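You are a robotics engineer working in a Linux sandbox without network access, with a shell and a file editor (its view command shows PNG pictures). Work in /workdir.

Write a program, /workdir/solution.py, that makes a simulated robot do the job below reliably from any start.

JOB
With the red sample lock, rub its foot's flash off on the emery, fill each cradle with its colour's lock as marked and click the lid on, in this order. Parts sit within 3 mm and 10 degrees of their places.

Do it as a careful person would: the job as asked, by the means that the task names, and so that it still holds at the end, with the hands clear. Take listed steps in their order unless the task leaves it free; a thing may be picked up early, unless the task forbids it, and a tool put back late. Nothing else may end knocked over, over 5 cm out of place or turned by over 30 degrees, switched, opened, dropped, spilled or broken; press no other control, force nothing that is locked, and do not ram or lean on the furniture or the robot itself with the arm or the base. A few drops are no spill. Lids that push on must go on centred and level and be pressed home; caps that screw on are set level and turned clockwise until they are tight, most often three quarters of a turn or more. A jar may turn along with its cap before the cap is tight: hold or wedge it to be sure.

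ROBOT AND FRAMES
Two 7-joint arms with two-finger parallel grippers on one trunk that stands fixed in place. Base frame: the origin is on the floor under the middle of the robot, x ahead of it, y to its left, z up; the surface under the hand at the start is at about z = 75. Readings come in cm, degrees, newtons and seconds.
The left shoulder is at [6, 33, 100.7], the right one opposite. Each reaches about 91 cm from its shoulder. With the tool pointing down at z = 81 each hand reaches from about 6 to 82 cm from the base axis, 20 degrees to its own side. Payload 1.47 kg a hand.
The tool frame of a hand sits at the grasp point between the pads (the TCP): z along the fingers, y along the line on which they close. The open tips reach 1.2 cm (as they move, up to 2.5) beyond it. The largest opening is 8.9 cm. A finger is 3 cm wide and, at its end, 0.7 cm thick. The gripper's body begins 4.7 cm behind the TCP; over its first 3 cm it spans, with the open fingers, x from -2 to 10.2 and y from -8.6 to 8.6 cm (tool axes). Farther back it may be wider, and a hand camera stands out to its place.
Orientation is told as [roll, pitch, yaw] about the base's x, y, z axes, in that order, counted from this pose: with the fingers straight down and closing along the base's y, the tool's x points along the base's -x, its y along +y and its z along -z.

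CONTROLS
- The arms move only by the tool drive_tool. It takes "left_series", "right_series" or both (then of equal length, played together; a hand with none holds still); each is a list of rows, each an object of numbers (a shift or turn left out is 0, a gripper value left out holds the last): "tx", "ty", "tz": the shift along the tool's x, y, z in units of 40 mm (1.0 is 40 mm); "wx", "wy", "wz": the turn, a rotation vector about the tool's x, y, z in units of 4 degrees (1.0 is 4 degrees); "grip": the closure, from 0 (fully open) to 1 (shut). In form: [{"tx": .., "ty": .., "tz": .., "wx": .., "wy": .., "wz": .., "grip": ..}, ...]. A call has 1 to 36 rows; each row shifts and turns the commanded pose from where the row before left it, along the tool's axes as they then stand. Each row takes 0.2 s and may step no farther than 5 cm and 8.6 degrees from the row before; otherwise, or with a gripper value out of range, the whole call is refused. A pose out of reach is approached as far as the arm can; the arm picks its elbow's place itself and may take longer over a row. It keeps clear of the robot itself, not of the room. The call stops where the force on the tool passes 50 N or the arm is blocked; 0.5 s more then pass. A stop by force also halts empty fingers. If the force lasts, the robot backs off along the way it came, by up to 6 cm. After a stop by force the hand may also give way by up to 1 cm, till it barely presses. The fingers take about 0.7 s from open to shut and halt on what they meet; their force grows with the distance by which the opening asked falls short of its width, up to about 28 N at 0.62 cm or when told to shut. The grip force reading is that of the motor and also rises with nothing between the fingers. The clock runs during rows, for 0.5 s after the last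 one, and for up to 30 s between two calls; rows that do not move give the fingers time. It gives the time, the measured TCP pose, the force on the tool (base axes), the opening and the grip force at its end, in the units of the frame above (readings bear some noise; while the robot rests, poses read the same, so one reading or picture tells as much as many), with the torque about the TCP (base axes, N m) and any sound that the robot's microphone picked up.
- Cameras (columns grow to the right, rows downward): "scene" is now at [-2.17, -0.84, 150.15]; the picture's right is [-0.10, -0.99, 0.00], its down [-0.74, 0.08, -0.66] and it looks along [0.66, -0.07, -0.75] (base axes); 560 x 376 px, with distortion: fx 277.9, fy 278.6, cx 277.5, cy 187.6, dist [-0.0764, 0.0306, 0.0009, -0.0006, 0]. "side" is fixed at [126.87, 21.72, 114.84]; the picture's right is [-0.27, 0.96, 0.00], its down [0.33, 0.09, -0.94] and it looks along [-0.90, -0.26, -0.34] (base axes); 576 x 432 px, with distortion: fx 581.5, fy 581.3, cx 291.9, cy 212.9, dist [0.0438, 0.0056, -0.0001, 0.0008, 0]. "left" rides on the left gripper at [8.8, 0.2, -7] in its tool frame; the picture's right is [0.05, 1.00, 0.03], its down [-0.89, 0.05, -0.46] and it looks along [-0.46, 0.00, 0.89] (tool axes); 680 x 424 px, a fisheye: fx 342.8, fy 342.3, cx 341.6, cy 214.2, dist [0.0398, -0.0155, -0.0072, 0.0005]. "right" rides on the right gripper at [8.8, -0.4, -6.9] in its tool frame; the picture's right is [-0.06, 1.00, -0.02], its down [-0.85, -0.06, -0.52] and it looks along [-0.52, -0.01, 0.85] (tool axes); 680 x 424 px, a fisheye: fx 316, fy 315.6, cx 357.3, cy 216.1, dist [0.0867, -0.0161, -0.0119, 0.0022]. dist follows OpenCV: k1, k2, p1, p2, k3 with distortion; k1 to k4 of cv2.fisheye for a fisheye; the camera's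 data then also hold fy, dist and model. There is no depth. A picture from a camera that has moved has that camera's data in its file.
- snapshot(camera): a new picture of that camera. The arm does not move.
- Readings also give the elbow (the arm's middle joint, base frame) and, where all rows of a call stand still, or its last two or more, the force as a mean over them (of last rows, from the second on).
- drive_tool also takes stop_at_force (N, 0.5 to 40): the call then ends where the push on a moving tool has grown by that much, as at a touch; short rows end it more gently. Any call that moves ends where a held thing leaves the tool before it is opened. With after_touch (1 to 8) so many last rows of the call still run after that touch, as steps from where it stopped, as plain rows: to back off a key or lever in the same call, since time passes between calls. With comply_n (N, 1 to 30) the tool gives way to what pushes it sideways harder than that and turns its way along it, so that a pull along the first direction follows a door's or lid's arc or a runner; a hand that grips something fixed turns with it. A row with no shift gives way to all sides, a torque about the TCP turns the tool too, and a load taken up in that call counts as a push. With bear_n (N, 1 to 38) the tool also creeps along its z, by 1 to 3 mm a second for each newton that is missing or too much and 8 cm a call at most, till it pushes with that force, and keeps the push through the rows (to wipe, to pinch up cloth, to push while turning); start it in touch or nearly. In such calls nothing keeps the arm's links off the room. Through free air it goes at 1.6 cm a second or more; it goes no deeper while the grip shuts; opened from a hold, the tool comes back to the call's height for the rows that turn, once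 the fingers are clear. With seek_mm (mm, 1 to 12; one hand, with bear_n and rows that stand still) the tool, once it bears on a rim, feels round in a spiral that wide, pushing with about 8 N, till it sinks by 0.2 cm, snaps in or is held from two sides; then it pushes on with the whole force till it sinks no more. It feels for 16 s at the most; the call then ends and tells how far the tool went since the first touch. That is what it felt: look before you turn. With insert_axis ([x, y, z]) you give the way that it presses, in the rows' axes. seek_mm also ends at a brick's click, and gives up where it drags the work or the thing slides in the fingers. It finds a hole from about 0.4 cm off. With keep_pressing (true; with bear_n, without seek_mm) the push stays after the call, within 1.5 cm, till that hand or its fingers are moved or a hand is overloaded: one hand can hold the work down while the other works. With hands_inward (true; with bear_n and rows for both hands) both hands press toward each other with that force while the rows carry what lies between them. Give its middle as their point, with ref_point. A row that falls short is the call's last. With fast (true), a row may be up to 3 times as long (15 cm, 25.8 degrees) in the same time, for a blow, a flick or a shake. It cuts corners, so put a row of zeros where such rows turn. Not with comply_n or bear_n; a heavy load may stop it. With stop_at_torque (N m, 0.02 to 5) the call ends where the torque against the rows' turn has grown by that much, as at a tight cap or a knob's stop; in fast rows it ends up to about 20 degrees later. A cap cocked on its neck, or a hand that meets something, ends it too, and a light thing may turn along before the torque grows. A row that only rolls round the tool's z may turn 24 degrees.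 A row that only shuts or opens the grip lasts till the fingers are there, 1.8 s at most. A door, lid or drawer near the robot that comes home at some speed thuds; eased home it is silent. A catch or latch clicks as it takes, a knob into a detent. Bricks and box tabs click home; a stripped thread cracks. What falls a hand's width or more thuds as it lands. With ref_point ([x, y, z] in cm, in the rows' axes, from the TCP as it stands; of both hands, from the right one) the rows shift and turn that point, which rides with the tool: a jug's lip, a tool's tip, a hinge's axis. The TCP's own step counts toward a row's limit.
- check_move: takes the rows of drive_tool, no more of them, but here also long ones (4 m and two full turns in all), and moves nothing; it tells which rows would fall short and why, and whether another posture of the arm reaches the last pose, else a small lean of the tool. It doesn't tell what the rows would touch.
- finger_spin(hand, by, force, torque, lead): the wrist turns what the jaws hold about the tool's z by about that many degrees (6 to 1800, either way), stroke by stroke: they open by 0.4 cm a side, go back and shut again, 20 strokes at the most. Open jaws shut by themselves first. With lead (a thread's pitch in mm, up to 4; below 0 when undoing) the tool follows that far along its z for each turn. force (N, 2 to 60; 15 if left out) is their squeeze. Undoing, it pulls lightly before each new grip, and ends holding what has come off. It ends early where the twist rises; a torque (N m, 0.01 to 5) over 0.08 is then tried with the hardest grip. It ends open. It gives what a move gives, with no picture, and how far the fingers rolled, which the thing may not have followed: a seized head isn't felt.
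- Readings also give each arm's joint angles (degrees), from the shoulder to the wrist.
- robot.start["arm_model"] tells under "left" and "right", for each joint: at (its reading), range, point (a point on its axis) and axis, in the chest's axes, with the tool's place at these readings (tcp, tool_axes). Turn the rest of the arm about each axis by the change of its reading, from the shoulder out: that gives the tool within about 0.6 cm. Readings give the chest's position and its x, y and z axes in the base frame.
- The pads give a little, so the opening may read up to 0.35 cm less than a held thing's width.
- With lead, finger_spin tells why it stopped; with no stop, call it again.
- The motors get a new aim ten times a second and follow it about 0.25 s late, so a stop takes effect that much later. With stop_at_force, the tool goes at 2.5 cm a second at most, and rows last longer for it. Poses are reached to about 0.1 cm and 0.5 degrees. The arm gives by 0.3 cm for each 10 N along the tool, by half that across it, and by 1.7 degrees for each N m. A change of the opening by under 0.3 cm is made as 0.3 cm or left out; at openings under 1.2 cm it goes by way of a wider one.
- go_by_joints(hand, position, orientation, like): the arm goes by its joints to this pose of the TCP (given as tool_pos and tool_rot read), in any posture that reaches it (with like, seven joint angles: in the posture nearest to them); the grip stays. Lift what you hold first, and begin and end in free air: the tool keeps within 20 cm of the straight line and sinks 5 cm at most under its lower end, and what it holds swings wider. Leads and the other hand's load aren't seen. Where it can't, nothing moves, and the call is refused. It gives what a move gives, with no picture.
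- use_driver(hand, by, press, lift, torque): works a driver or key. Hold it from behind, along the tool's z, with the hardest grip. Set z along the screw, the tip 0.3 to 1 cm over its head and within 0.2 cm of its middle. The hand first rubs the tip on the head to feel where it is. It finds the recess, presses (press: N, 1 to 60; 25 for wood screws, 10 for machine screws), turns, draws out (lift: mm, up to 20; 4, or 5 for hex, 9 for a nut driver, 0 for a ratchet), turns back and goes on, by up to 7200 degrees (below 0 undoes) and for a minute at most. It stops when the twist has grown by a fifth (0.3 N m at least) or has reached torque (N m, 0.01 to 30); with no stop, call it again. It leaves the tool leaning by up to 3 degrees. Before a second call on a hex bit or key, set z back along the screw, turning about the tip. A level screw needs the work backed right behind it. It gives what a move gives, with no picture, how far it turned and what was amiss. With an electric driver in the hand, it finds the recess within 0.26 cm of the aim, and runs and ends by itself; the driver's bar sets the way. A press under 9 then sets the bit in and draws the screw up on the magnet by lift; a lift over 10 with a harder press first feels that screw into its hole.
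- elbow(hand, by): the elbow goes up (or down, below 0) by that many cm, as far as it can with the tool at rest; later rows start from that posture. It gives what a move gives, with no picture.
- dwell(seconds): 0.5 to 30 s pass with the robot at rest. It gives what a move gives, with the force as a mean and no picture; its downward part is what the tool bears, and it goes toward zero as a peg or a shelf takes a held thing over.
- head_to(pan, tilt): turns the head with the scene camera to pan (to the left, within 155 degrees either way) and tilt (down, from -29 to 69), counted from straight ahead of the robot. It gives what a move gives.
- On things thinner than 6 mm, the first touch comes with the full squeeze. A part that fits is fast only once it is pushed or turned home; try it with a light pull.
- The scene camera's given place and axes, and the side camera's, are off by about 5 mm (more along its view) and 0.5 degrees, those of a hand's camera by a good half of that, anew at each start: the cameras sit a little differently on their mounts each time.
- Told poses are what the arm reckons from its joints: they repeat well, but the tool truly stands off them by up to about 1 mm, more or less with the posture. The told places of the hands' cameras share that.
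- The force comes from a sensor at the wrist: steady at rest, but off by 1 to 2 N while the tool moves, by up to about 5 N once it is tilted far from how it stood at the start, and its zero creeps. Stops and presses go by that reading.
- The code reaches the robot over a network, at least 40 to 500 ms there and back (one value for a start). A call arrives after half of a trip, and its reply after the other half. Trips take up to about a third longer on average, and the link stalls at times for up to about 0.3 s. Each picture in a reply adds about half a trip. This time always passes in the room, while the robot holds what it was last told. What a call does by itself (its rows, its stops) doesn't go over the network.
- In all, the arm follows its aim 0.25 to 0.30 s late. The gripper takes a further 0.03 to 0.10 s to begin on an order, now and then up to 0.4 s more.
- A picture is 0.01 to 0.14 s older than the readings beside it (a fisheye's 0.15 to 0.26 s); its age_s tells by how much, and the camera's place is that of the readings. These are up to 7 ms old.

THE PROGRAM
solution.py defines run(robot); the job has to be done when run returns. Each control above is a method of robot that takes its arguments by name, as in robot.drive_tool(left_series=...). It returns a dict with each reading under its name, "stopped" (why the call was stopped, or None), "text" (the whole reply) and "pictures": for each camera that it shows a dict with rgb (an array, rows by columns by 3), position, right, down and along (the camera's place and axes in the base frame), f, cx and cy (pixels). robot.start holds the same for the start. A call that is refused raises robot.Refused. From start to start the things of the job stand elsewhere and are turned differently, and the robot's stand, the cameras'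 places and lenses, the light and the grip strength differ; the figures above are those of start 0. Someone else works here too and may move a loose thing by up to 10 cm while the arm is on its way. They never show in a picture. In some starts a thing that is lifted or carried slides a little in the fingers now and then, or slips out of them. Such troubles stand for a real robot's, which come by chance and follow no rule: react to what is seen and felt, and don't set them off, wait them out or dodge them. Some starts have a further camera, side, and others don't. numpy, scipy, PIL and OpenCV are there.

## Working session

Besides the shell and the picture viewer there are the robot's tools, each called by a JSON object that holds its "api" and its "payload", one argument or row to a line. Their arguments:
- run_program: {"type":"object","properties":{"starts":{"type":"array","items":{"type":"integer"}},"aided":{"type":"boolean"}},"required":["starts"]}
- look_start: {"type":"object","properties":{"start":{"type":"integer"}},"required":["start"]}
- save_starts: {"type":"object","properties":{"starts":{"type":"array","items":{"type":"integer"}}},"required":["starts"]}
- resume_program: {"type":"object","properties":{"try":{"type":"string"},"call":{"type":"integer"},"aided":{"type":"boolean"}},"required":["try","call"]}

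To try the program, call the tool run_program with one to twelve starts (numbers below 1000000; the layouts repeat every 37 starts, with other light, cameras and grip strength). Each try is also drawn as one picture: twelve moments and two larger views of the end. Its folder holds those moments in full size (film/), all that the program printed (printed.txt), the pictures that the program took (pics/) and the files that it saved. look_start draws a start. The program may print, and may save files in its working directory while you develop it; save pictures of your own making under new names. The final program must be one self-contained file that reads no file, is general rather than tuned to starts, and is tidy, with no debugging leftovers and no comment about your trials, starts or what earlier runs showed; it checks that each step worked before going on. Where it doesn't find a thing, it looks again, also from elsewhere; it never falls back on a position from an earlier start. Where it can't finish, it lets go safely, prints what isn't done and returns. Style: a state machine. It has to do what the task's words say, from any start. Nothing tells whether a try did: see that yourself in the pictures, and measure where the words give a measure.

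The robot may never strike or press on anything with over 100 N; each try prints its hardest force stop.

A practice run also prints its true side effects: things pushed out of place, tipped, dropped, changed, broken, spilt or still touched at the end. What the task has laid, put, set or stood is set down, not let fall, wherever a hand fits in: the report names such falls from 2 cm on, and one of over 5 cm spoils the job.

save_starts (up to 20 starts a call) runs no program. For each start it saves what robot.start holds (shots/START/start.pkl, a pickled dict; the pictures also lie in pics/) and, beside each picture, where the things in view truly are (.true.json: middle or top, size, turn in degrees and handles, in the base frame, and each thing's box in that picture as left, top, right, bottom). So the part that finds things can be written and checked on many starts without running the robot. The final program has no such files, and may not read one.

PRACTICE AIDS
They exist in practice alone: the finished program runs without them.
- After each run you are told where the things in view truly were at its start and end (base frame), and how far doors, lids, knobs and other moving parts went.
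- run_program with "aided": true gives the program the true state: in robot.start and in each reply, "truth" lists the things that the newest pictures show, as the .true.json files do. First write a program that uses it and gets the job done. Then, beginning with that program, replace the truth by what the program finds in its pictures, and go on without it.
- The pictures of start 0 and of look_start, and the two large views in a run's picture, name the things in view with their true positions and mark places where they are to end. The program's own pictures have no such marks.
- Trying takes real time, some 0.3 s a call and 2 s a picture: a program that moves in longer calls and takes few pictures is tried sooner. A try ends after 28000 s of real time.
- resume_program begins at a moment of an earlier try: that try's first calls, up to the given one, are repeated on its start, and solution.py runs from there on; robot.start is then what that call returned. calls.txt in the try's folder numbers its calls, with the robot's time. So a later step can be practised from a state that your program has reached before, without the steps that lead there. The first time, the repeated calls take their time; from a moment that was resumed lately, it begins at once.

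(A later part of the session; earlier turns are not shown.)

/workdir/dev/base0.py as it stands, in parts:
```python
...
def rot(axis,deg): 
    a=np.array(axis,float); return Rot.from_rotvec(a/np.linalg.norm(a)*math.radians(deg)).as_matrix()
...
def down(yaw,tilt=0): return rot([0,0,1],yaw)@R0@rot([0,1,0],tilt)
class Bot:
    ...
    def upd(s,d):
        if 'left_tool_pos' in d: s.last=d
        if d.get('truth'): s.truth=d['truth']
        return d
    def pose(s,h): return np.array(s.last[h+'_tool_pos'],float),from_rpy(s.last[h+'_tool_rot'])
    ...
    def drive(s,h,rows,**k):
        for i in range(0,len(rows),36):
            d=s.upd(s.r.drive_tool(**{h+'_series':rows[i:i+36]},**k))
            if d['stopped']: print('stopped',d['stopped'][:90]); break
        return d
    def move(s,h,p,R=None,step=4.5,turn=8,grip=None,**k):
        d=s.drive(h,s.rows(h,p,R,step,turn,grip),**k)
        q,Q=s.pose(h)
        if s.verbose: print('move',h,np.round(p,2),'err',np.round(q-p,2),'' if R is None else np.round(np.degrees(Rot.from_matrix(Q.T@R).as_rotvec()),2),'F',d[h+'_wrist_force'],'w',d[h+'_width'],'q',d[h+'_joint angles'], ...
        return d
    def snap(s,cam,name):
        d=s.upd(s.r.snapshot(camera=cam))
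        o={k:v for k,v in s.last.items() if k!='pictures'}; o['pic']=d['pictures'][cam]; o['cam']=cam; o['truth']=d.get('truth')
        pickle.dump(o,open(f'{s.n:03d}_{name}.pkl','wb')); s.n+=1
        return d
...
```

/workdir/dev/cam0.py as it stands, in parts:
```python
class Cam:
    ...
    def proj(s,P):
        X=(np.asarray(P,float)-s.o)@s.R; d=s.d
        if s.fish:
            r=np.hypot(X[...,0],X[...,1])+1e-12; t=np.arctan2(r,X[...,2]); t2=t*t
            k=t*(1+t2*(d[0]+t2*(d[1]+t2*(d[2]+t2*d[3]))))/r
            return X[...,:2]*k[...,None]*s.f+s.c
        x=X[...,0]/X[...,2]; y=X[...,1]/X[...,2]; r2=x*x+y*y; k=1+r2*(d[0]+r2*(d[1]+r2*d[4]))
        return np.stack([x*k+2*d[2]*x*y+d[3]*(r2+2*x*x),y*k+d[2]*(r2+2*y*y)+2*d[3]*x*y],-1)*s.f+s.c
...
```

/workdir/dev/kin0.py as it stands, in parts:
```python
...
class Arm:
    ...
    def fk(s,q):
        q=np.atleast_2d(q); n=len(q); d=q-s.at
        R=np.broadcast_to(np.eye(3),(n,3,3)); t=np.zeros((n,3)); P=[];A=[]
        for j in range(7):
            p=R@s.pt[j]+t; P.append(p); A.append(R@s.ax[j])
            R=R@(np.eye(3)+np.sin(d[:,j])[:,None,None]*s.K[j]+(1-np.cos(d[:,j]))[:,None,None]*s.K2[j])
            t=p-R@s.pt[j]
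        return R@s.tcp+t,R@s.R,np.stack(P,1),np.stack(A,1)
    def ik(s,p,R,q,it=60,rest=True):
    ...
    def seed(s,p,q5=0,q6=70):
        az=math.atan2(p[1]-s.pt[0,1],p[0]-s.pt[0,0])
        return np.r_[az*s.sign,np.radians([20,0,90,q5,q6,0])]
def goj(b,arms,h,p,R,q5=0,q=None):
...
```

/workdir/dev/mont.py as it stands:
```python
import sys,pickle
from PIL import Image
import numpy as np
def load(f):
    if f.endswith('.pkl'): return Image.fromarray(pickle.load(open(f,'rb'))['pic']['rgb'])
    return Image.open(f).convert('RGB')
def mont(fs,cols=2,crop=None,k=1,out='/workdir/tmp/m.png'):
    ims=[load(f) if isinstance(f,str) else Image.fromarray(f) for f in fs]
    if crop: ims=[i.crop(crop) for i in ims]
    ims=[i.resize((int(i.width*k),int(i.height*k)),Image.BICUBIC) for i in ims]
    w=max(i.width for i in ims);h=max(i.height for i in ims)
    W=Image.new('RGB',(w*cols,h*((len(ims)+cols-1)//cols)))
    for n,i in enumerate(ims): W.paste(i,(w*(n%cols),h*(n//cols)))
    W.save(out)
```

View /workdir/tmp/m.png

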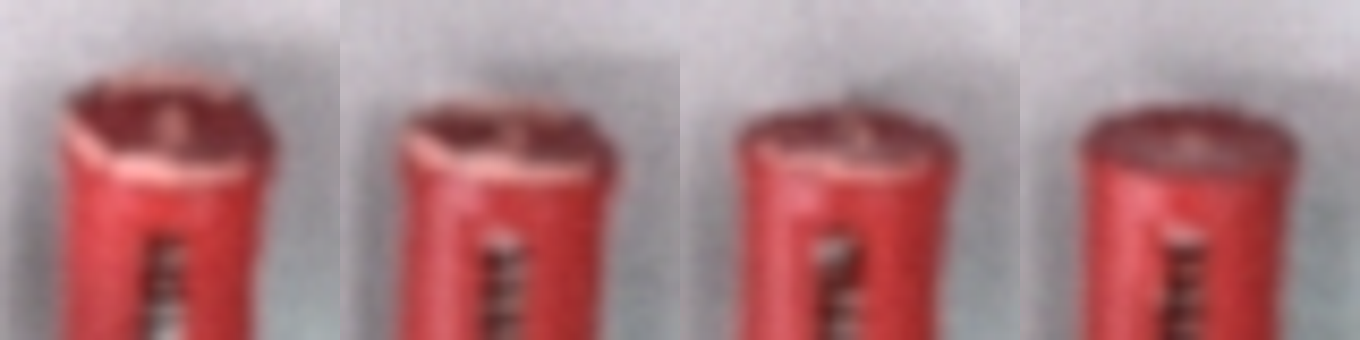

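```bash
cd /workdir && cat > dev/e6.py <<'E'
def run(robot):
    b=Bot(robot); h='left'; print([k for k in robot.start]); arms={k:Arm(robot.start,k) for k in ('left','right')}
    z0=75.8
    c=np.array([54.3,45.55,z0]); u=np.array([math.cos(math.radians(35)),math.sin(math.radians(35)),0])
    al=6; Rg=down(35+180,-al)
    foot=c-u*.81
    far=np.array([-1.5,0,2.49]); pg=foot+u*.55-Rg@far; pg[2]=z0+2.49*math.cos(math.radians(al))+1.5*math.sin(math.radians(al))
    p,R=b.pose(h)
    ax=[float(v) for v in R.T@[0,0,-1]]
    for k in range(10):
        rows=[{}]*3+([{'ty':.15}]*3+[{'ty':-.15}]*6+[{'ty':.15}]*3)*2+[{}]*4
        d=b.drive(h,rows,bear_n=7,insert_axis=ax)
        print('rub',(b.pose(h)[0]-p).round(2),d['left_wrist_force'],d['left_width'],d['time_s'],d['text'].split('head pan')[1][20:])
    b.move(h,p+[0,0,7],R); b.move(h,p+[0,0,7],down(120,50))
    goj(b,arms,h,pg+[0,0,6],Rg); b.snap(h,'after'); b.move(h,pg+[0,0,.9],Rg); b.move(h,pg-[0,0,.4],Rg,step=.07,stop_at_force=3)
    b.drive(h,[{'grip':.72}]); b.move(h,pg+[0,0,6],Rg)
    for c,y in (((54.7,45.8),35),((44.3,36.6),66),((43.7,29.5),11)):
      for t in (5,-22):
        R=down(y,t); p=np.r_[c,z0+.5]-R@(np.array([8.8,0,-7])+np.array([-.47,0,.88])*11); p[2]=max(p[2],z0+5.5)
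        goj(b,arms,h,p+[0,0,5],R); b.move(h,p,R); b.snap(h,'show'); b.move(h,p+[0,0,5],R)
E
cat dev/base0.py dev/kin0.py dev/e6.py > solution.py
```

```text
(no output)
```

{"api": "resume_program", "payload": {
  "try": "runs/008_start4",
  "call": 68
}}

```text
start 4: the program ran to its end; ended at 299 s after 42 calls; force stops 0; side effects: none; picture: runs/009_start4/film.png
truly, at the start (base frame, cm): sample lock middle [54.3, 45.6, 76.4], turned -55.0 degrees; sample lock middle [43.7, 29.5, 76.4], turned -79.0 degrees; sample lock middle [46.1, 18.5, 76.4], turned -160.0 degrees; sample lock middle [48.8, 47.2, 76.4], turned -139.0 degrees; sample lock middle [44.3, 36.6, 76.4], turned -24.0 degrees; case lid middle [52.7, 9.4, 77.2], turned 102.0 degrees; yellow lock button middle [46.4, 17.4, 76.4], slid to -0.0 (shut 0.0, open 0.4); purple lock button middle [49.5, 46.4, 76.4], slid to -0.0 (shut 0.0, open 0.4); orange lock button middle [44.7, 37.7, 76.4], slid to -0.0 (shut 0.0, open 0.4); emery pad middle [50.7, 55.6, 76.5], turned -127.0 degrees; red lock button middle [55.2, 46.2, 76.4], slid to -0.0 (shut 0.0, open 0.4); mug middle [64.9, -8.8, 80.5], turned -139.0 degrees; sample plinth middle [55.5, 34.3, 76.8], turned -42.0 degrees; green lock button middle [44.8, 29.7, 76.4], slid to -0.0 (shut 0.0, open 0.4); lid middle [77.8, -9.5, 96.8], turned 91.0 degrees; bowl middle [74.2, 4.4, 78.2], turned 34.0 degrees
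truly, at the end (base frame, cm): sample lock middle [54.7, 45.8, 76.4], turned -55.0 degrees; sample lock middle [43.7, 29.5, 76.4], turned -79.0 degrees; sample lock middle [46.1, 18.5, 76.4], turned -160.0 degrees; sample lock middle [48.8, 47.2, 76.4], turned -139.0 degrees; sample lock middle [44.3, 36.6, 76.4], turned -24.0 degrees; case lid middle [52.7, 9.4, 77.2], turned 102.0 degrees; green lock button middle [44.8, 29.7, 76.4], slid to -0.0 (shut 0.0, open 0.4); orange lock button middle [44.7, 37.7, 76.4], slid to -0.0 (shut 0.0, open 0.4); sample plinth middle [55.5, 34.3, 76.8], turned -42.0 degrees; yellow lock button middle [46.4, 17.4, 76.4], slid to -0.0 (shut 0.0, open 0.4); purple lock button middle [49.5, 46.4, 76.4], slid to -0.0 (shut 0.0, open 0.4); red lock button middle [55.7, 46.5, 76.4], slid to -0.0 (shut 0.0, open 0.4); springless cord lock middle [68.6, 40.8, 76.4], turned 63.0 degrees; cord lock button middle [70.3, 37.2, 76.4], slid to -0.0 (shut 0.0, open 0.4); blocked cord lock middle [71.9, 30.8, 76.4], turned 148.0 degrees; blocked cord lock middle [71.1, 36.3, 76.4], turned -139.0 degrees
truly, parts that move: yellow lock button slides from 0 (shut) to 4 (open) mm: -0 at the start, -0 to -0 on the way, -0 at the end; purple lock button slides from 0 (shut) to 4 (open) mm: -0 at the start, -0 to -0 on the way, -0 at the end; orange lock button slides from 0 (shut) to 4 (open) mm: -0 at the start, -0 to -0 on the way, -0 at the end; red lock button slides from 0 (shut) to 4 (open) mm: -0 at the start, -0 to -0 on the way, -0 at the end; green lock button slides from 0 (shut) to 4 (open) mm: -0 at the start, -0 to -0 on the way, -0 at the end; cord lock button slides from 0 (shut) to 4 (open) mm: -0 at the start, -0 to -0 on the way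, -0 at the end
['stopped', 'text', 'time_s', 'left_tool_pos', 'left_tool_rot', 'left_wrist_force', 'left_moment', 'left_width', 'left_grip_force', 'left_joint angles', 'left_elbow', 'right_tool_pos', 'right_tool_rot', 'right_wrist_force', 'right_moment', 'right_width', 'right_grip_force', 'right_joint angles', 'right_elbow', "left joints allow a turn about the tool's z of", 'chest position', 'chest axes', 'head pan, tilt', 'pictures', 'arm_model']
rub [-0.04  0.   -0.04] [1.7, 2.3, 6.0] 1.06 182.3 
rub [ 0.    0.   -0.06] [2.5, 2.2, 7.3] 1.06 189.6 
rub [-0.01  0.01 -0.07] [2.2, 2.7, 6.4] 1.06 196.7 
rub [ 0.    0.01 -0.07] [1.9, 1.0, 8.2] 1.06 203.9 
rub [-0.02 -0.02 -0.08] [1.9, 1.9, 6.4] 1.06 211.1 
rub [-0.01 -0.02 -0.08] [2.2, 1.4, 6.7] 1.06 218.3 
rub [-0.02 -0.04 -0.08] [2.4, 1.3, 6.7] 1.06 225.4 
rub [-0.04 -0.02 -0.09] [1.9, 1.3, 8.6] 1.06 232.5 
rub [-0.09 -0.01 -0.1 ] [-0.2, 0.5, 9.5] 1.06 239.6 
rub [-0.07  0.   -0.1 ] [2.6, 1.8, 6.7] 1.06 246.7 
stopped stopped in row 16 (left hand): the force on the tool changed by as much as was asked; the
```

```bash
cd /workdir && d=$(ls -d runs/* | tail -1); echo $d; cat > tmp/v.py <<E
import sys,glob; sys.path.insert(0,'dev')
for f in ['base0','cam0']: exec(open(f'dev/{f}.py').read())
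from mont import *
L=[]
for f,(c,y) in zip(sorted(glob.glob('$d/*_show.pkl')),[((54.7,45.8),35)]*2+[((44.3,36.6),66)]*2+[((43.7,29.5),11)]*2):
    cam=Cam(pickle.load(open(f,'rb'))['pic']); x,y=cam.proj(np.r_[c,76.3]).astype(int); r=36; x-=6; y+=4
    L.append(np.array(load(f).crop((x-r,y-r,x+r,y+r)).resize((230,230),Image.BICUBIC)))
mont(L,cols=6)
E
python3 tmp/v.py
```

```text
runs/009_start4
```

View /workdir/tmp/m.png

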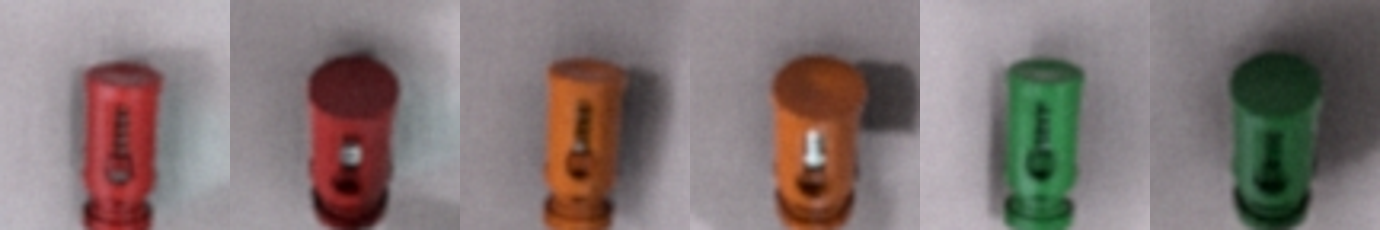

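```bash
cd /workdir && cat > dev/e7.py <<'E'
def run(robot):
    b=Bot(robot); h='left'; arms={k:Arm(robot.start,k) for k in ('left','right')}
    z0=75.8
    goj(b,arms,'right',[30,-35,105],down(-90))
    b.drive('left',[{'grip':0.75}])
    P=rot([0,0,1],-42.24); C=np.array([55.916,34.736,z0])
    L=[(0,43.62,29.54,10.9,0,0,.25,0),(1,46.05,18.45,-70,.15,0,.25,0),(3,48.77,47.28,-49,0,.2,.45,0),(4,44.25,36.66,65.5,-.25,0,.45,0),(2,54.3,45.53,35,0,0,.48,40)]
    for k,x,y,ya,da,dl,dep,al in L:
        s,c=math.sin(math.radians(al)),math.cos(math.radians(al))
        def pose(m,ya,z):
            R=down(ya,al); ref=np.array([-1.5 if al else 0,0,2.49]); u=rot([0,0,1],ya)[:,0]
            return np.r_[m[:2],z]-R@ref-(u*.3 if al else 0),R
        m=np.array([x,y,0])+rot([0,0,1],ya)[:,0]*.335
        p,R=pose(m,ya,z0+.53-dep)
        goj(b,arms,h,p+[0,0,6],R); b.move(h,p+[0,0,1],R); b.move(h,p,R,step=.3); d=b.drive(h,[{'grip':1}]); e=b.pose(h)[0]-p; print(k,d['left_width'],d['left_grip_force'],e.round(2))
        b.move(h,p+[0,0,6],R)
        p,R=pose(C+P@[(k-2)*2.8+dl,da,0],-42.24-90,z0+1.9)
        goj(b,arms,h,p+[0,0,5],R); b.move(h,p+[0,0,.8],R); b.snap(h,'over'); d=b.move(h,p-[0,0,.5],R,step=.07,stop_at_force=2)
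        print('  touch',(P.T@(b.pose(h)[0]-p)).round(2),d['left_wrist_force'])
        d=b.drive(h,[{'grip':.82}]); print(d['text'].split('head pan')[1][20:]); b.move(h,p+[0,0,4],R,grip=.75); b.snap(h,'put')
    p=np.array([52.7,9.4,z0+1.2+2.19]); R=down(102)
    b.drive(h,[{'grip':.15}]); goj(b,arms,h,p+[0,0,6],R); b.move(h,p,R,step=2); b.snap(h,'lid'); d=b.drive(h,[{'grip':1}]); print(d['left_width'],d['left_grip_force'],(b.pose(h)[0]-p).round(2))
    b.move(h,p+[0,0,6],R)
    p=C+P@[0,-.6,1.2+2.19]; R=down(180-42.24)
    goj(b,arms,h,p+[0,0,6],R); b.move(h,p+[0,0,2.6],R); b.snap(h,'lid')
    d=b.move(h,p-[0,0,.5],R,step=.1,stop_at_force=3); print('touch',(b.pose(h)[0]-p).round(2),d['left_wrist_force'],d['left_moment'],d['text'].split('head pan')[1][20:]); b.snap('side','side')
    for F in (8,15,25):
        d=b.drive(h,[{}]*8,bear_n=F); print(F,(b.pose(h)[0]-p).round(2),d['left_wrist_force'],d['left_moment'],d['text'].split('head pan')[1][20:],[k for k in d if 'sound' in k])
    b.drive(h,[{'grip':.15}]); b.move(h,p+[0,0,7],R); b.snap(h,'lid'); d=b.snap('side','side')
    for t in d['truth']:
        if t['name'] in('sample lock','case lid','sample plinth'): print(t['name'],(P.T@(np.array(t['centre'])-C)).round(2),t['yaw'],t['tilt'],t['foot_top_z'])
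E
cat dev/base0.py dev/kin0.py dev/e7.py > solution.py
```

```text
(no output)
```

{"api": "run_program", "payload": {
  "starts": [4],
  "aided": true
}}

```text
start 4: the program ran to its end; ended at 180 s after 83 calls; force stops 1, the hardest at 92 N; side effects: none; picture: runs/010_start4/film.png
truly, at the start (base frame, cm): sample lock middle [54.3, 45.6, 76.4], turned -55.0 degrees; sample lock middle [43.7, 29.5, 76.4], turned -79.0 degrees; sample lock middle [46.1, 18.5, 76.4], turned -160.0 degrees; sample lock middle [48.8, 47.2, 76.4], turned -139.0 degrees; sample lock middle [44.3, 36.6, 76.4], turned -24.0 degrees; case lid middle [52.7, 9.4, 77.2], turned 102.0 degrees; yellow lock button middle [46.4, 17.4, 76.4], slid to -0.0 (shut 0.0, open 0.4); purple lock button middle [49.5, 46.4, 76.4], slid to -0.0 (shut 0.0, open 0.4); orange lock button middle [44.7, 37.7, 76.4], slid to -0.0 (shut 0.0, open 0.4); emery pad middle [50.7, 55.6, 76.5], turned -127.0 degrees; red lock button middle [55.2, 46.2, 76.4], slid to -0.0 (shut 0.0, open 0.4); mug middle [64.9, -8.8, 80.5], turned -139.0 degrees; sample plinth middle [55.5, 34.3, 76.8], turned -42.0 degrees; green lock button middle [44.8, 29.7, 76.4], slid to -0.0 (shut 0.0, open 0.4); lid middle [77.8, -9.5, 96.8], turned 91.0 degrees; bowl middle [74.2, 4.4, 78.2], turned 34.0 degrees
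truly, at the end (base frame, cm): sample lock middle [47.5, 45.7, 76.4], turned -128.0 degrees; sample lock middle [52.1, 38.8, 77.8], turned 141.0 degrees; sample lock middle [54.1, 36.9, 77.8], turned 138.0 degrees; sample lock middle [58.4, 33.0, 77.8], turned 138.0 degrees; sample lock middle [60.6, 31.3, 77.8], turned 135.0 degrees; case lid middle [55.1, -0.2, 77.2], turned 84.0 degrees; yellow lock button middle [53.4, 36.0, 77.8], slid to -0.0 (shut 0.0, open 0.4); purple lock button middle [57.6, 32.2, 77.8], slid to -0.0 (shut 0.0, open 0.4); sample plinth middle [55.7, 34.3, 76.8], turned -42.0 degrees; green lock button middle [51.3, 37.9, 77.8], slid to -0.0 (shut 0.0, open 0.4); orange lock button middle [59.8, 30.5, 77.8], slid to -0.0 (shut 0.0, open 0.4); red lock button middle [48.4, 45.0, 76.4], slid to -0.0 (shut 0.0, open 0.4); springless cord lock middle [68.6, 40.8, 76.4], turned 63.0 degrees; cord lock button middle [70.3, 37.2, 76.4], slid to -0.0 (shut 0.0, open 0.4); cord lock button middle [69.1, 41.8, 76.4], slid to -0.0 (shut 0.0, open 0.4); blocked cord lock middle [71.1, 36.3, 76.4], turned -139.0 degrees
truly, parts that move: yellow lock button slides from 0 (shut) to 4 (open) mm: -0 at the start, -0 to -0 on the way, -0 at the end; purple lock button slides from 0 (shut) to 4 (open) mm: -0 at the start, -0 to -0 on the way, -0 at the end; orange lock button slides from 0 (shut) to 4 (open) mm: -0 at the start, -0 to -0 on the way, -0 at the end; red lock button slides from 0 (shut) to 4 (open) mm: -0 at the start, -0 to -0 on the way, -0 at the end; green lock button slides from 0 (shut) to 4 (open) mm: -0 at the start, -0 to -0 on the way, -0 at the end; cord lock button slides from 0 (shut) to 4 (open) mm: -0 at the start, -0 to -0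 on the way, -0 at the end
0 1.06 27.7 [ 0.01  0.08 -0.01]
stopped stopped in row 15 (left hand): the force on the tool changed by as much as was asked; the 
  touch [-0.05  0.05 -0.01] [0.2, 0.3, 0.1]

1 1.06 28.2 [-0.05  0.01 -0.01]
stopped stopped in row 16 (left hand): the force on the tool changed by as much as was asked; the 
  touch [-0.01 -0.04 -0.02] [-0.1, -0.1, 0.4]

3 1.06 28.0 [-0.04 -0.02 -0.01]
stopped stopped in row 16 (left hand): the force on the tool changed by as much as was asked; the 
  touch [0.02 0.02 0.01] [0.4, -0.1, 0.6]

4 1.06 28.3 [0.05 0.01 0.1 ]
stopped stopped in row 15 (left hand): the force on the tool changed by as much as was asked; the 
  touch [-0.03 -0.03  0.  ] [0.0, 0.4, 0.3]

2 1.06 28.1 [-0.05  0.    0.07]
refused it found no way there; nothing moved [  6.   7.  -0. 135. -73.  33. 116.]
  touch [-12.81   2.53  -0.68] [0.0, 0.0, -0.5]

0.0 22.4 [ 0.07  0.22 -0.02]
stopped stopped in row 20 (left hand): the force on the tool changed by as much as was asked; the 
touch [ 0.05 -0.01  0.75] [0.3, -0.3, 0.1] [0.05, 0.03, 0.0] 
stops so far: 1, the hardest at 92 N
stopped in row 20 (left hand): the force on the tool changed by as much as was asked; the commanded pose now lies on the row's line, as far along as the tool got
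8 [ 0.07 -0.01  0.74] [-3.1, -0.1, 7.9] [0.01, 0.16, 0.01] 
stops so far: 1, the hardest at 92 N []
15 [ 0.14 -0.02  0.74] [-5.4, 0.3, 14.6] [0.04, 0.22, 0.0] 
stops so far: 1, the hardest at 92 N []
25 [ 0.2  -0.02  0.74] [-9.8, 0.2, 24.3] [0.05, 0.33, 0.0] 
stops so far: 1, the hardest at 92 N []
sample lock [-13.6    2.46   0.6 ] -128.0 90 [75.8, 76.9]
sample lock [-5.56  0.44  2.  ] 141.0 90 [77.2, 78.3]
sample lock [-2.8   0.38  2.  ] 138.0 90 [77.1, 78.5]
sample lock [3.01 0.38 2.  ] 138.0 90 [77.2, 78.3]
sample lock [5.78 0.6  2.  ] 135.0 90 [77.1, 78.4]
case lid [ 22.88 -26.41   1.4 ] 84.0 0 [75.8, 78.5]
sample plinth [ 0.13 -0.47  1.  ] -42.0 0 [75.8, 77.7]
```

```bash
cd /workdir && d=$(ls -d runs/* | tail -1); echo $d; python3 -c "
import sys,glob; sys.path.insert(0,'dev')
from mont import *
g=lambda n: sorted(glob.glob('$d/*_'+n+'.pkl'))
def c(f,x,y,r): return np.array(load(f).crop((x-r,y-r,x+r,y+r)).resize((280,280),Image.BICUBIC))
L=[c(f,310,285,70) for f in g('over')]+[c(f,310,235,70) for f in g('put')]+[c(f,310,212,212) for f in g('lid')]+[c(f,375,370,70) for f in g('side')]
mont(L,cols=5)"
```

```text
runs/010_start4
```

View /workdir/tmp/m.png

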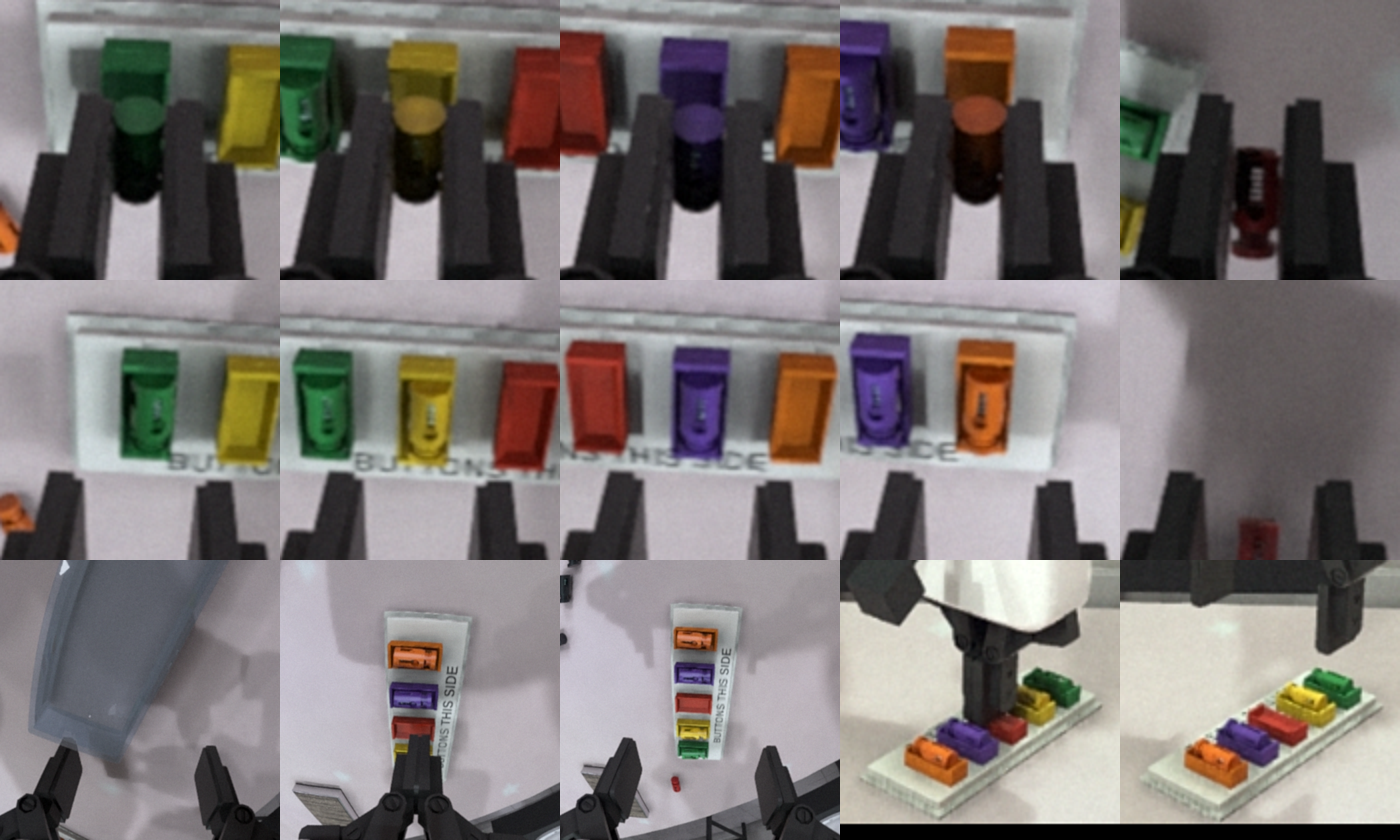

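```bash
cd /workdir && sed -n 50,72p runs/010_start4/calls.txt | tr '\n' ';'; ls runs/010_start4/film; cat > tmp/v.py <<'E'
for f in ['base0','kin0']: exec(open(f'dev/{f}.py').read())
st=pickle.load(open('shots/4/start.pkl','rb')); a=Arm(st,'left')
def q_of(p,R): return a.ik(np.array(p,float),R,a.seed(p))[0][0]
def path(q0,q1):
    t=np.linspace(0,1,21)[:,None]; p,R,P,A=a.fk(q0+(q1-q0)*t); L=p[0]+(p[-1]-p[0])*t
    print(np.degrees(q0).round(),np.degrees(q1).round(),'dev',np.linalg.norm(p-L,axis=1).max().round(1),'sink',(min(p[0,2],p[-1,2])-p[:,2].min()).round(1))
path(q_of([54,45.3,84.7],down(35,40)),np.radians([6,7,0,135,-73,33,116]))
path(q_of([45,23,92.6],down(-90,-40)),np.radians([-49,57,0,65,43,114,-142]))
path(q_of([45,23,92.6],down(-90,-40)),q_of([50.7,56.5,86.3],down(90,55)))
E
python3 tmp/v.py; python3 -c "
from PIL import Image
im=Image.open('runs/010_start4/film.png'); print(im.size); im.crop((0,0,im.width,int(im.height*.62))).resize((1400,int(1400*im.height*.62/im.width))).save('tmp/m.png')"
```

```text
50 99.6 s snapshot;51 105.2 s go_by_joints;52 106.5 s drive_tool;53 108.3 s drive_tool;54 109.6 s drive_tool;55 111.0 s drive_tool;56 114.3 s drive_tool;57 114.7 s snapshot;58 123.0 s drive_tool;59 131.2 s drive_tool;60 139.4 s drive_tool;61 141.1 s drive_tool;62 142.4 s drive_tool;63 144.2 s drive_tool;64 144.6 s snapshot;65 146.3 s drive_tool;66 148.4 s go_by_joints;67 152.7 s drive_tool;68 153.1 s snapshot;69 154.9 s drive_tool;70 156.3 s drive_tool;71 158.9 s go_by_joints;72 160.2 s drive_tool;00_0s.png
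01_17s.png
02_29s.png
03_51s.png
04_62s.png
05_80s.png
06_91s.png
07_105s.png
08_123s.png
09_148s.png
10_166s.png
11_180s.png
[ -20.   46.    0.   71.   10.  101. -166.] [  6.   7.   0. 135. -73.  33. 116.] dev 9.4 sink 1.1
[ -5.  -7.  -0. 138.  46.  63.  58.] [ -49.   57.    0.   65.   43.  114. -142.] dev 7.4 sink 0.0
[ -5.  -7.  -0. 138.  46.  63.  58.] [ -45.   44.    0.   80.   36.   99. -143.] dev 5.7 sink 0.0
(1280, 1000)
```

View /workdir/tmp/m.png

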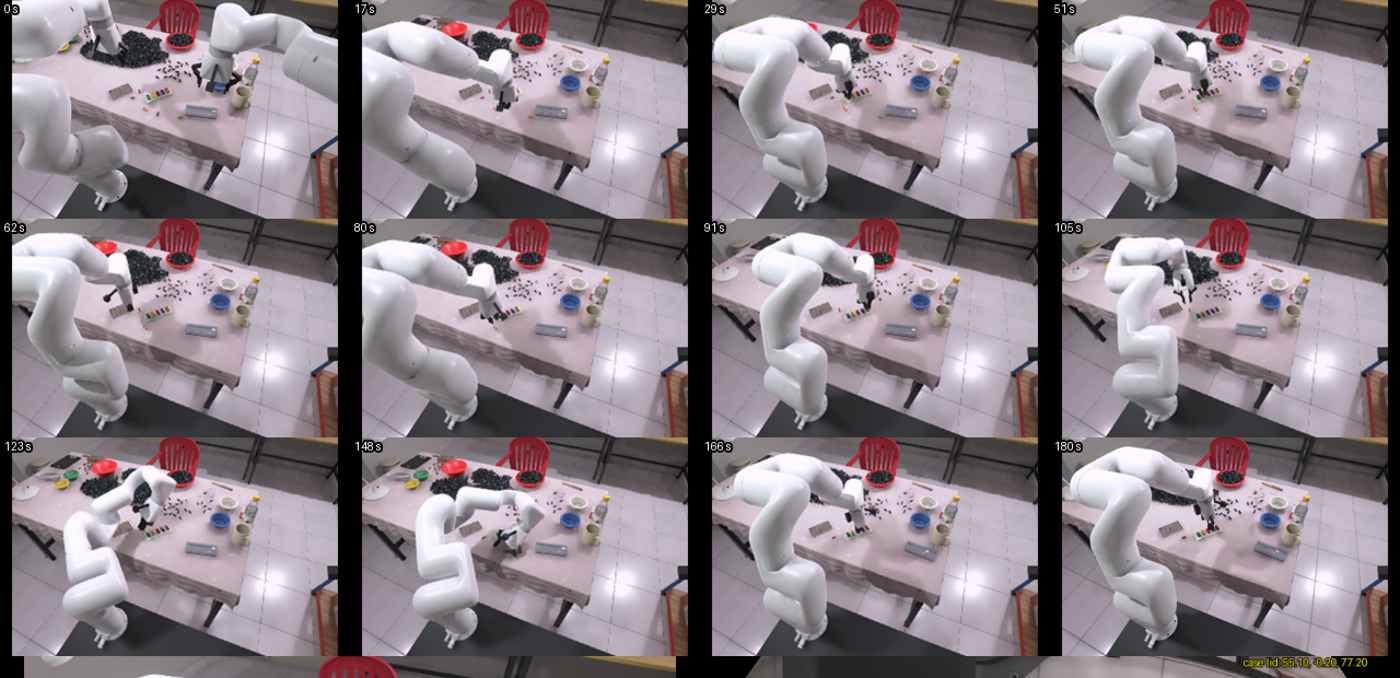

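```bash
cd /workdir && cat > dev/e8.py <<'E'
def run(robot):
    b=Bot(robot); h='left'; arms={k:Arm(robot.start,k) for k in ('left','right')}; a=arms[h]
    J=lambda: np.round(b.last['left_joint angles']).astype(int).tolist()
    goj(b,arms,'right',[30,-35,105],down(-90))
    b.drive('left',[{'grip':0.85}])
    def gq(q):
        p,R,_,_=a.fk(q); t=b.last['time_s']; d=goj(b,arms,h,p[0],R[0],q=q)
        if d is not None and np.abs(np.array(J())-np.degrees(q)).max()>8: print('other posture',np.degrees(q).round(),J())
        return d
    for dz in (20,8,0):
        print('dz',dz)
        goj(b,arms,h,[54,45.3,84.7+dz],down(35,40)); print(goj(b,arms,h,[56,35,85+dz],down(-132.24,40)) is not None)
        goj(b,arms,h,[45,23,92.6+dz],down(-90,-40)); print(goj(b,arms,h,[50.7,57,86+dz],down(90,70)) is not None)
    goj(b,arms,h,[55,33,100],down(20)); print(J())
    for i in range(3): b.drive(h,[{'wz':-5}]*5); print('roll',J(),b.last['time_s'])
    for y in (220,120,20): b.move(h,[55,33,100],down(y)); print('yaw',J(),b.last['time_s'])
    goj(b,arms,h,[70,13,100],down(0,25)); print(J())
    for i in range(3): b.drive(h,[{'wz':-5}]*5); print('roll',J(),b.last['time_s'])
    rng=np.random.default_rng(0); n=0
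    while n<40:
        p=np.array([rng.uniform(35,85),rng.uniform(-10,60),98]); R=down(rng.uniform(-180,180),rng.uniform(-30,75))
        q,ok=a.ik(p,R,a.seed(p))
        if not ok[0] or abs(q[0,6])>2.95: continue
        n+=1; j=J()
        if gq(q[0]) is None: print('   from',j)
E
cat dev/base0.py dev/kin0.py dev/e8.py > solution.py
```

```text
(no output)
```

{"api": "run_program", "payload": {
  "starts": [4]
}}

```text
start 4: the program ran to its end; ended at 238 s after 64 calls; force stops 0; side effects: none; picture: runs/011_start4/film.png
truly, at the start (base frame, cm): sample lock middle [54.3, 45.6, 76.4], turned -55.0 degrees; sample lock middle [43.7, 29.5, 76.4], turned -79.0 degrees; sample lock middle [46.1, 18.5, 76.4], turned -160.0 degrees; sample lock middle [48.8, 47.2, 76.4], turned -139.0 degrees; sample lock middle [44.3, 36.6, 76.4], turned -24.0 degrees; case lid middle [52.7, 9.4, 77.2], turned 102.0 degrees; yellow lock button middle [46.4, 17.4, 76.4], slid to -0.0 (shut 0.0, open 0.4); purple lock button middle [49.5, 46.4, 76.4], slid to -0.0 (shut 0.0, open 0.4); orange lock button middle [44.7, 37.7, 76.4], slid to -0.0 (shut 0.0, open 0.4); emery pad middle [50.7, 55.6, 76.5], turned -127.0 degrees; red lock button middle [55.2, 46.2, 76.4], slid to -0.0 (shut 0.0, open 0.4); mug middle [64.9, -8.8, 80.5], turned -139.0 degrees; sample plinth middle [55.5, 34.3, 76.8], turned -42.0 degrees; green lock button middle [44.8, 29.7, 76.4], slid to -0.0 (shut 0.0, open 0.4); lid middle [77.8, -9.5, 96.8], turned 91.0 degrees; bowl middle [74.2, 4.4, 78.2], turned 34.0 degrees
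truly, at the end (base frame, cm): sample lock middle [54.3, 45.6, 76.4], turned -55.0 degrees; sample lock middle [43.7, 29.5, 76.4], turned -79.0 degrees; sample lock middle [46.1, 18.5, 76.4], turned -160.0 degrees; sample lock middle [48.8, 47.2, 76.4], turned -139.0 degrees; sample lock middle [44.3, 36.6, 76.4], turned -24.0 degrees; case lid middle [52.7, 9.4, 77.2], turned 102.0 degrees; bowl middle [74.2, 4.4, 78.2], turned 34.0 degrees; lid middle [77.8, -9.5, 96.8], turned 91.0 degrees; cord lock middle [71.2, 27.5, 76.4], turned 39.0 degrees; water bottle middle [77.8, -9.5, 86.5], turned 91.0 degrees; mug middle [64.9, -8.8, 80.5], turned -139.0 degrees; cord lock middle [79.1, 26.7, 76.4], turned -42.0 degrees; blocked cord lock middle [71.9, 30.8, 76.4], turned 148.0 degrees; cord lock middle [77.8, 31.4, 76.4], turned -162.0 degrees; bowl middle [91.0, 2.9, 78.2], turned 76.0 degrees; yellow lock button middle [46.4, 17.4, 76.4], slid to -0.0 (shut 0.0, open 0.4)
truly, parts that move: yellow lock button slides from 0 (shut) to 4 (open) mm: -0 at the start, -0 to -0 on the way, -0 at the end; purple lock button slides from 0 (shut) to 4 (open) mm: -0 at the start, -0 to -0 on the way, -0 at the end; orange lock button slides from 0 (shut) to 4 (open) mm: -0 at the start, -0 to -0 on the way, -0 at the end; red lock button slides from 0 (shut) to 4 (open) mm: -0 at the start, -0 to -0 on the way, -0 at the end; green lock button slides from 0 (shut) to 4 (open) mm: -0 at the start, -0 to -0 on the way, -0 at the end
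dz 20
True
True
dz 8
True
True
dz 0
True
True
[-2, 3, 2, 108, 0, 69, -160]
roll [0, 3, 0, 108, 0, 69, -60] 64.3
roll [2, 3, -2, 108, 0, 69, 40] 66.3
roll [3, 3, -3, 108, 0, 69, 140] 68.3
yaw [1, 3, -1, 108, 0, 69, 40] 71.9
yaw [-1, 3, 1, 108, 0, 69, -60] 75.5
yaw [-3, 3, 3, 108, 0, 69, -160] 79.0
no ik [70, 13, 100]
[-3, 3, 3, 108, 0, 69, -160]
roll [-1, 3, 1, 108, 0, 69, -59] 81.0
roll [1, 3, -1, 108, 0, 69, 41] 83.0
roll [3, 3, -3, 108, 0, 69, 141] 84.9
other posture [-10.   2.  -0. 119. -42.  55.  96.] [0, 2, -10, 119, -42, 54, 96]
other posture [ 24.  -0.   0. 134. -71.  80. 133.] [34, 0, -10, 134, -70, 80, 133]
```

```bash
cd /workdir && cat > dev/e9.py <<'E'
def run(robot):
    b=Bot(robot); h='left'; arms={k:Arm(robot.start,k) for k in ('left','right')}
    z0=75.8
    goj(b,arms,'right',[30,-35,105],down(-90))
    P=rot([0,0,1],-42.24); C=np.array([55.916,34.736,z0])
    p=np.array([52.7,9.4,z0+1.2+2.19]); R=down(102)
    b.drive(h,[{'grip':.15}]); goj(b,arms,h,p+[0,0,6],R); b.snap(h,'lid'); b.move(h,p,R,step=2); d=b.drive(h,[{'grip':1}]); print(d['left_width'],d['left_grip_force'],(b.pose(h)[0]-p).round(2))
    b.move(h,p+[0,0,6],R);  b.snap(h,'lid')
    p=C+P@[0,-.6,1.2+2.19]; R=down(180-42.24)
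    b.move(h,p+[0,0,6],R); b.move(h,p+[0,0,2.6],R); b.snap(h,'lid')
    tail=lambda d:[l for l in d['text'].split('head pan')[1].split('\n')[1:] if not l.startswith('stopped')]
    for off in ([.4,0],[.25,0],[.12,0],[-.12,0],[-.25,0],[-.4,0],[0,.25],[0,.12],[0,-.12],[0,-.25],[0,0]):
        q=p+P@np.r_[off,0]; b.move(h,q+[0,0,1.3],R,step=.5)
        d=b.upd(robot.drive_tool(left_series=b.rows(h,q-[0,0,.5],R,step=.07),stop_at_force=2)); print(off,'touch',(P.T@(b.pose(h)[0]-p)).round(2),d['left_wrist_force'],d['left_moment'],tail(d))
        if off!=[0,0]: b.move(h,q+[0,0,1.3],R,step=.5)
    b.snap('side','side')
    for F in (5,8,12,18,25,35):
        d=b.drive(h,[{}]*8,bear_n=F); print(F,(P.T@(b.pose(h)[0]-p)).round(2),d['left_wrist_force'],d['left_moment'],tail(d),[(k,d[k]) for k in d if k not in robot.start and 'allow' not in k])
    b.drive(h,[{'grip':.15}]); b.move(h,p+[0,0,7],R); b.snap(h,'lid'); d=b.snap('side','side')
    for t in d['truth']:
        if t['name'] in('case lid','sample plinth'): print(t['name'],(P.T@(np.array(t['centre'])-C)).round(2),t['yaw'],t['tilt'],t['foot_top_z'])
E
cat dev/base0.py dev/kin0.py dev/e9.py > solution.py
```

```text
(no output)
```

{"api": "run_program", "payload": {
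  "starts": [4],
  "aided": true
}}

```text
start 4: the program ran to its end; ended at 101 s after 54 calls; force stops 0; side effects: none; picture: runs/012_start4/film.png
truly, at the start (base frame, cm): sample lock middle [54.3, 45.6, 76.4], turned -55.0 degrees; sample lock middle [43.7, 29.5, 76.4], turned -79.0 degrees; sample lock middle [46.1, 18.5, 76.4], turned -160.0 degrees; sample lock middle [48.8, 47.2, 76.4], turned -139.0 degrees; sample lock middle [44.3, 36.6, 76.4], turned -24.0 degrees; case lid middle [52.7, 9.4, 77.2], turned 102.0 degrees; yellow lock button middle [46.4, 17.4, 76.4], slid to -0.0 (shut 0.0, open 0.4); purple lock button middle [49.5, 46.4, 76.4], slid to -0.0 (shut 0.0, open 0.4); orange lock button middle [44.7, 37.7, 76.4], slid to -0.0 (shut 0.0, open 0.4); emery pad middle [50.7, 55.6, 76.5], turned -127.0 degrees; red lock button middle [55.2, 46.2, 76.4], slid to -0.0 (shut 0.0, open 0.4); mug middle [64.9, -8.8, 80.5], turned -139.0 degrees; sample plinth middle [55.5, 34.3, 76.8], turned -42.0 degrees; green lock button middle [44.8, 29.7, 76.4], slid to -0.0 (shut 0.0, open 0.4); lid middle [77.8, -9.5, 96.8], turned 91.0 degrees; bowl middle [74.2, 4.4, 78.2], turned 34.0 degrees
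truly, at the end (base frame, cm): sample lock middle [54.3, 45.6, 76.4], turned -55.0 degrees; sample lock middle [43.7, 29.5, 76.4], turned -79.0 degrees; sample lock middle [46.1, 18.5, 76.4], turned -160.0 degrees; sample lock middle [48.8, 47.2, 76.4], turned -139.0 degrees; sample lock middle [44.3, 36.6, 76.4], turned -24.0 degrees; case lid middle [55.8, 34.2, 77.8], turned 138.0 degrees; sample plinth middle [55.5, 34.5, 76.8], turned -42.0 degrees; orange lock button middle [44.7, 37.7, 76.4], slid to -0.0 (shut 0.0, open 0.4); green lock button middle [44.8, 29.7, 76.4], slid to -0.0 (shut 0.0, open 0.4); red lock button middle [55.2, 46.2, 76.4], slid to -0.0 (shut 0.0, open 0.4); purple lock button middle [49.5, 46.4, 76.4], slid to -0.0 (shut 0.0, open 0.4); springless cord lock middle [68.6, 40.8, 76.4], turned 63.0 degrees; cord lock button middle [70.3, 37.2, 76.4], slid to -0.0 (shut 0.0, open 0.4); cord lock button middle [69.1, 41.8, 76.4], slid to -0.0 (shut 0.0, open 0.4); blocked cord lock middle [71.1, 36.3, 76.4], turned -139.0 degrees; cord lock button middle [71.6, 34.4, 76.4], slid to -0.0 (shut 0.0, open 0.4)
truly, parts that move: yellow lock button slides from 0 (shut) to 4 (open) mm: -0 at the start, -0 to -0 on the way, -0 at the end; purple lock button slides from 0 (shut) to 4 (open) mm: -0 at the start, -0 to -0 on the way, -0 at the end; orange lock button slides from 0 (shut) to 4 (open) mm: -0 at the start, -0 to -0 on the way, -0 at the end; red lock button slides from 0 (shut) to 4 (open) mm: -0 at the start, -0 to -0 on the way, -0 at the end; green lock button slides from 0 (shut) to 4 (open) mm: -0 at the start, -0 to -0 on the way, -0 at the end; cord lock button slides from 0 (shut) to 4 (open) mm: -0 at the start, -0 to -0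 on the way, -0 at the end
5.4 27.9 [ 0.02  0.09 -0.04]
[0.4, 0] touch [ 0.36 -0.01  0.84] [0.0, 0.0, 0.7] [0.05, 0.06, 0.02] []
[0.25, 0] touch [ 0.17 -0.01  0.83] [0.1, 0.3, 0.4] [0.02, 0.05, 0.0] []
[0.12, 0] touch [ 0.04 -0.05  0.75] [-0.5, 0.4, 0.0] [0.06, 0.0, 0.0] []
[-0.12, 0] touch [-0.12  0.02  0.38] [-0.3, -0.2, 0.1] [0.04, -0.04, 0.01] []
[-0.25, 0] touch [-0.2  -0.01  0.61] [0.2, 0.0, -0.2] [0.0, 0.03, 0.0] []
[-0.4, 0] touch [-0.38 -0.01  0.78] [0.3, -0.7, 0.0] [0.02, -0.01, -0.02] []
[0, 0.25] touch [-0.02  0.25  0.88] [-0.4, 0.1, 0.7] [-0.05, -0.07, 0.01] []
[0, 0.12] touch [0.05 0.09 0.83] [0.5, -0.3, 0.6] [0.08, 0.09, -0.01] []
[0, -0.12] touch [ 0.02 -0.11  0.8 ] [0.2, 0.3, 0.5] [0.0, 0.03, -0.01] []
[0, -0.25] touch [ 0.01 -0.17  0.85] [0.0, 0.0, 0.2] [-0.01, 0.0, -0.01] []
[0, 0] touch [-0.    0.01  0.8 ] [0.1, 0.2, 0.7] [0.01, 0.03, 0.0] []
5 [0.05 0.06 0.75] [-0.9, -0.3, 5.1] [0.34, 0.3, 0.09] [] [('left_mean force', [-0.82, -0.24, 4.19]), ('right_mean force', [0.02, -0.18, 0.23])]
8 [0.07 0.02 0.56] [-0.7, -0.1, 7.2] [0.37, 0.2, 0.0] [] [('left_mean force', [-0.48, -0.25, 6.49]), ('right_mean force', [0.02, -0.19, 0.24])]
12 [0.13 0.03 0.52] [-4.6, -0.8, 13.4] [0.25, 0.29, 0.13] [] [('left_mean force', [-3.02, -0.34, 11.13]), ('right_mean force', [0.01, -0.17, 0.23])]
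18 [0.18 0.05 0.48] [-8.1, -2.0, 17.9] [-0.05, -0.01, -0.03] [] [('left_mean force', [-6.44, -1.51, 16.82]), ('right_mean force', [-0.01, -0.16, 0.28])]
25 [0.2  0.04 0.4 ] [-9.4, -1.1, 24.3] [-0.07, 0.17, -0.01] [] [('left_mean force', [-9.2, -1.19, 23.99]), ('right_mean force', [0.0, -0.15, 0.29])]
35 [ 0.48  0.08 -1.05] [-9.9, -2.5, 30.8] [-0.14, 0.26, 0.06] [] [('left_mean force', [-8.73, -2.29, 27.36]), ('right_mean force', [0.01, -0.15, 0.31])]
case lid [ 0.27 -0.47  2.  ] 138.0 2 [76.1, 79.4]
sample plinth [-0.15 -0.45  1.  ] -42.0 0 [75.8, 77.7]
```

```bash
cd /workdir && d=$(ls -d runs/* | tail -1); echo $d; python3 -c "
import sys,glob; sys.path.insert(0,'dev')
from mont import *
g=lambda n: sorted(glob.glob('$d/*_'+n+'.pkl'))
def c(f,x,y,r): return np.array(load(f).crop((x-r,y-r,x+r,y+r)).resize((424,424),Image.BICUBIC))
L=[c(f,320,212,212) for f in g('lid')]+[c(f,375,365,67) for f in g('side')]
mont(L,cols=3)"
```

```text
runs/012_start4
```

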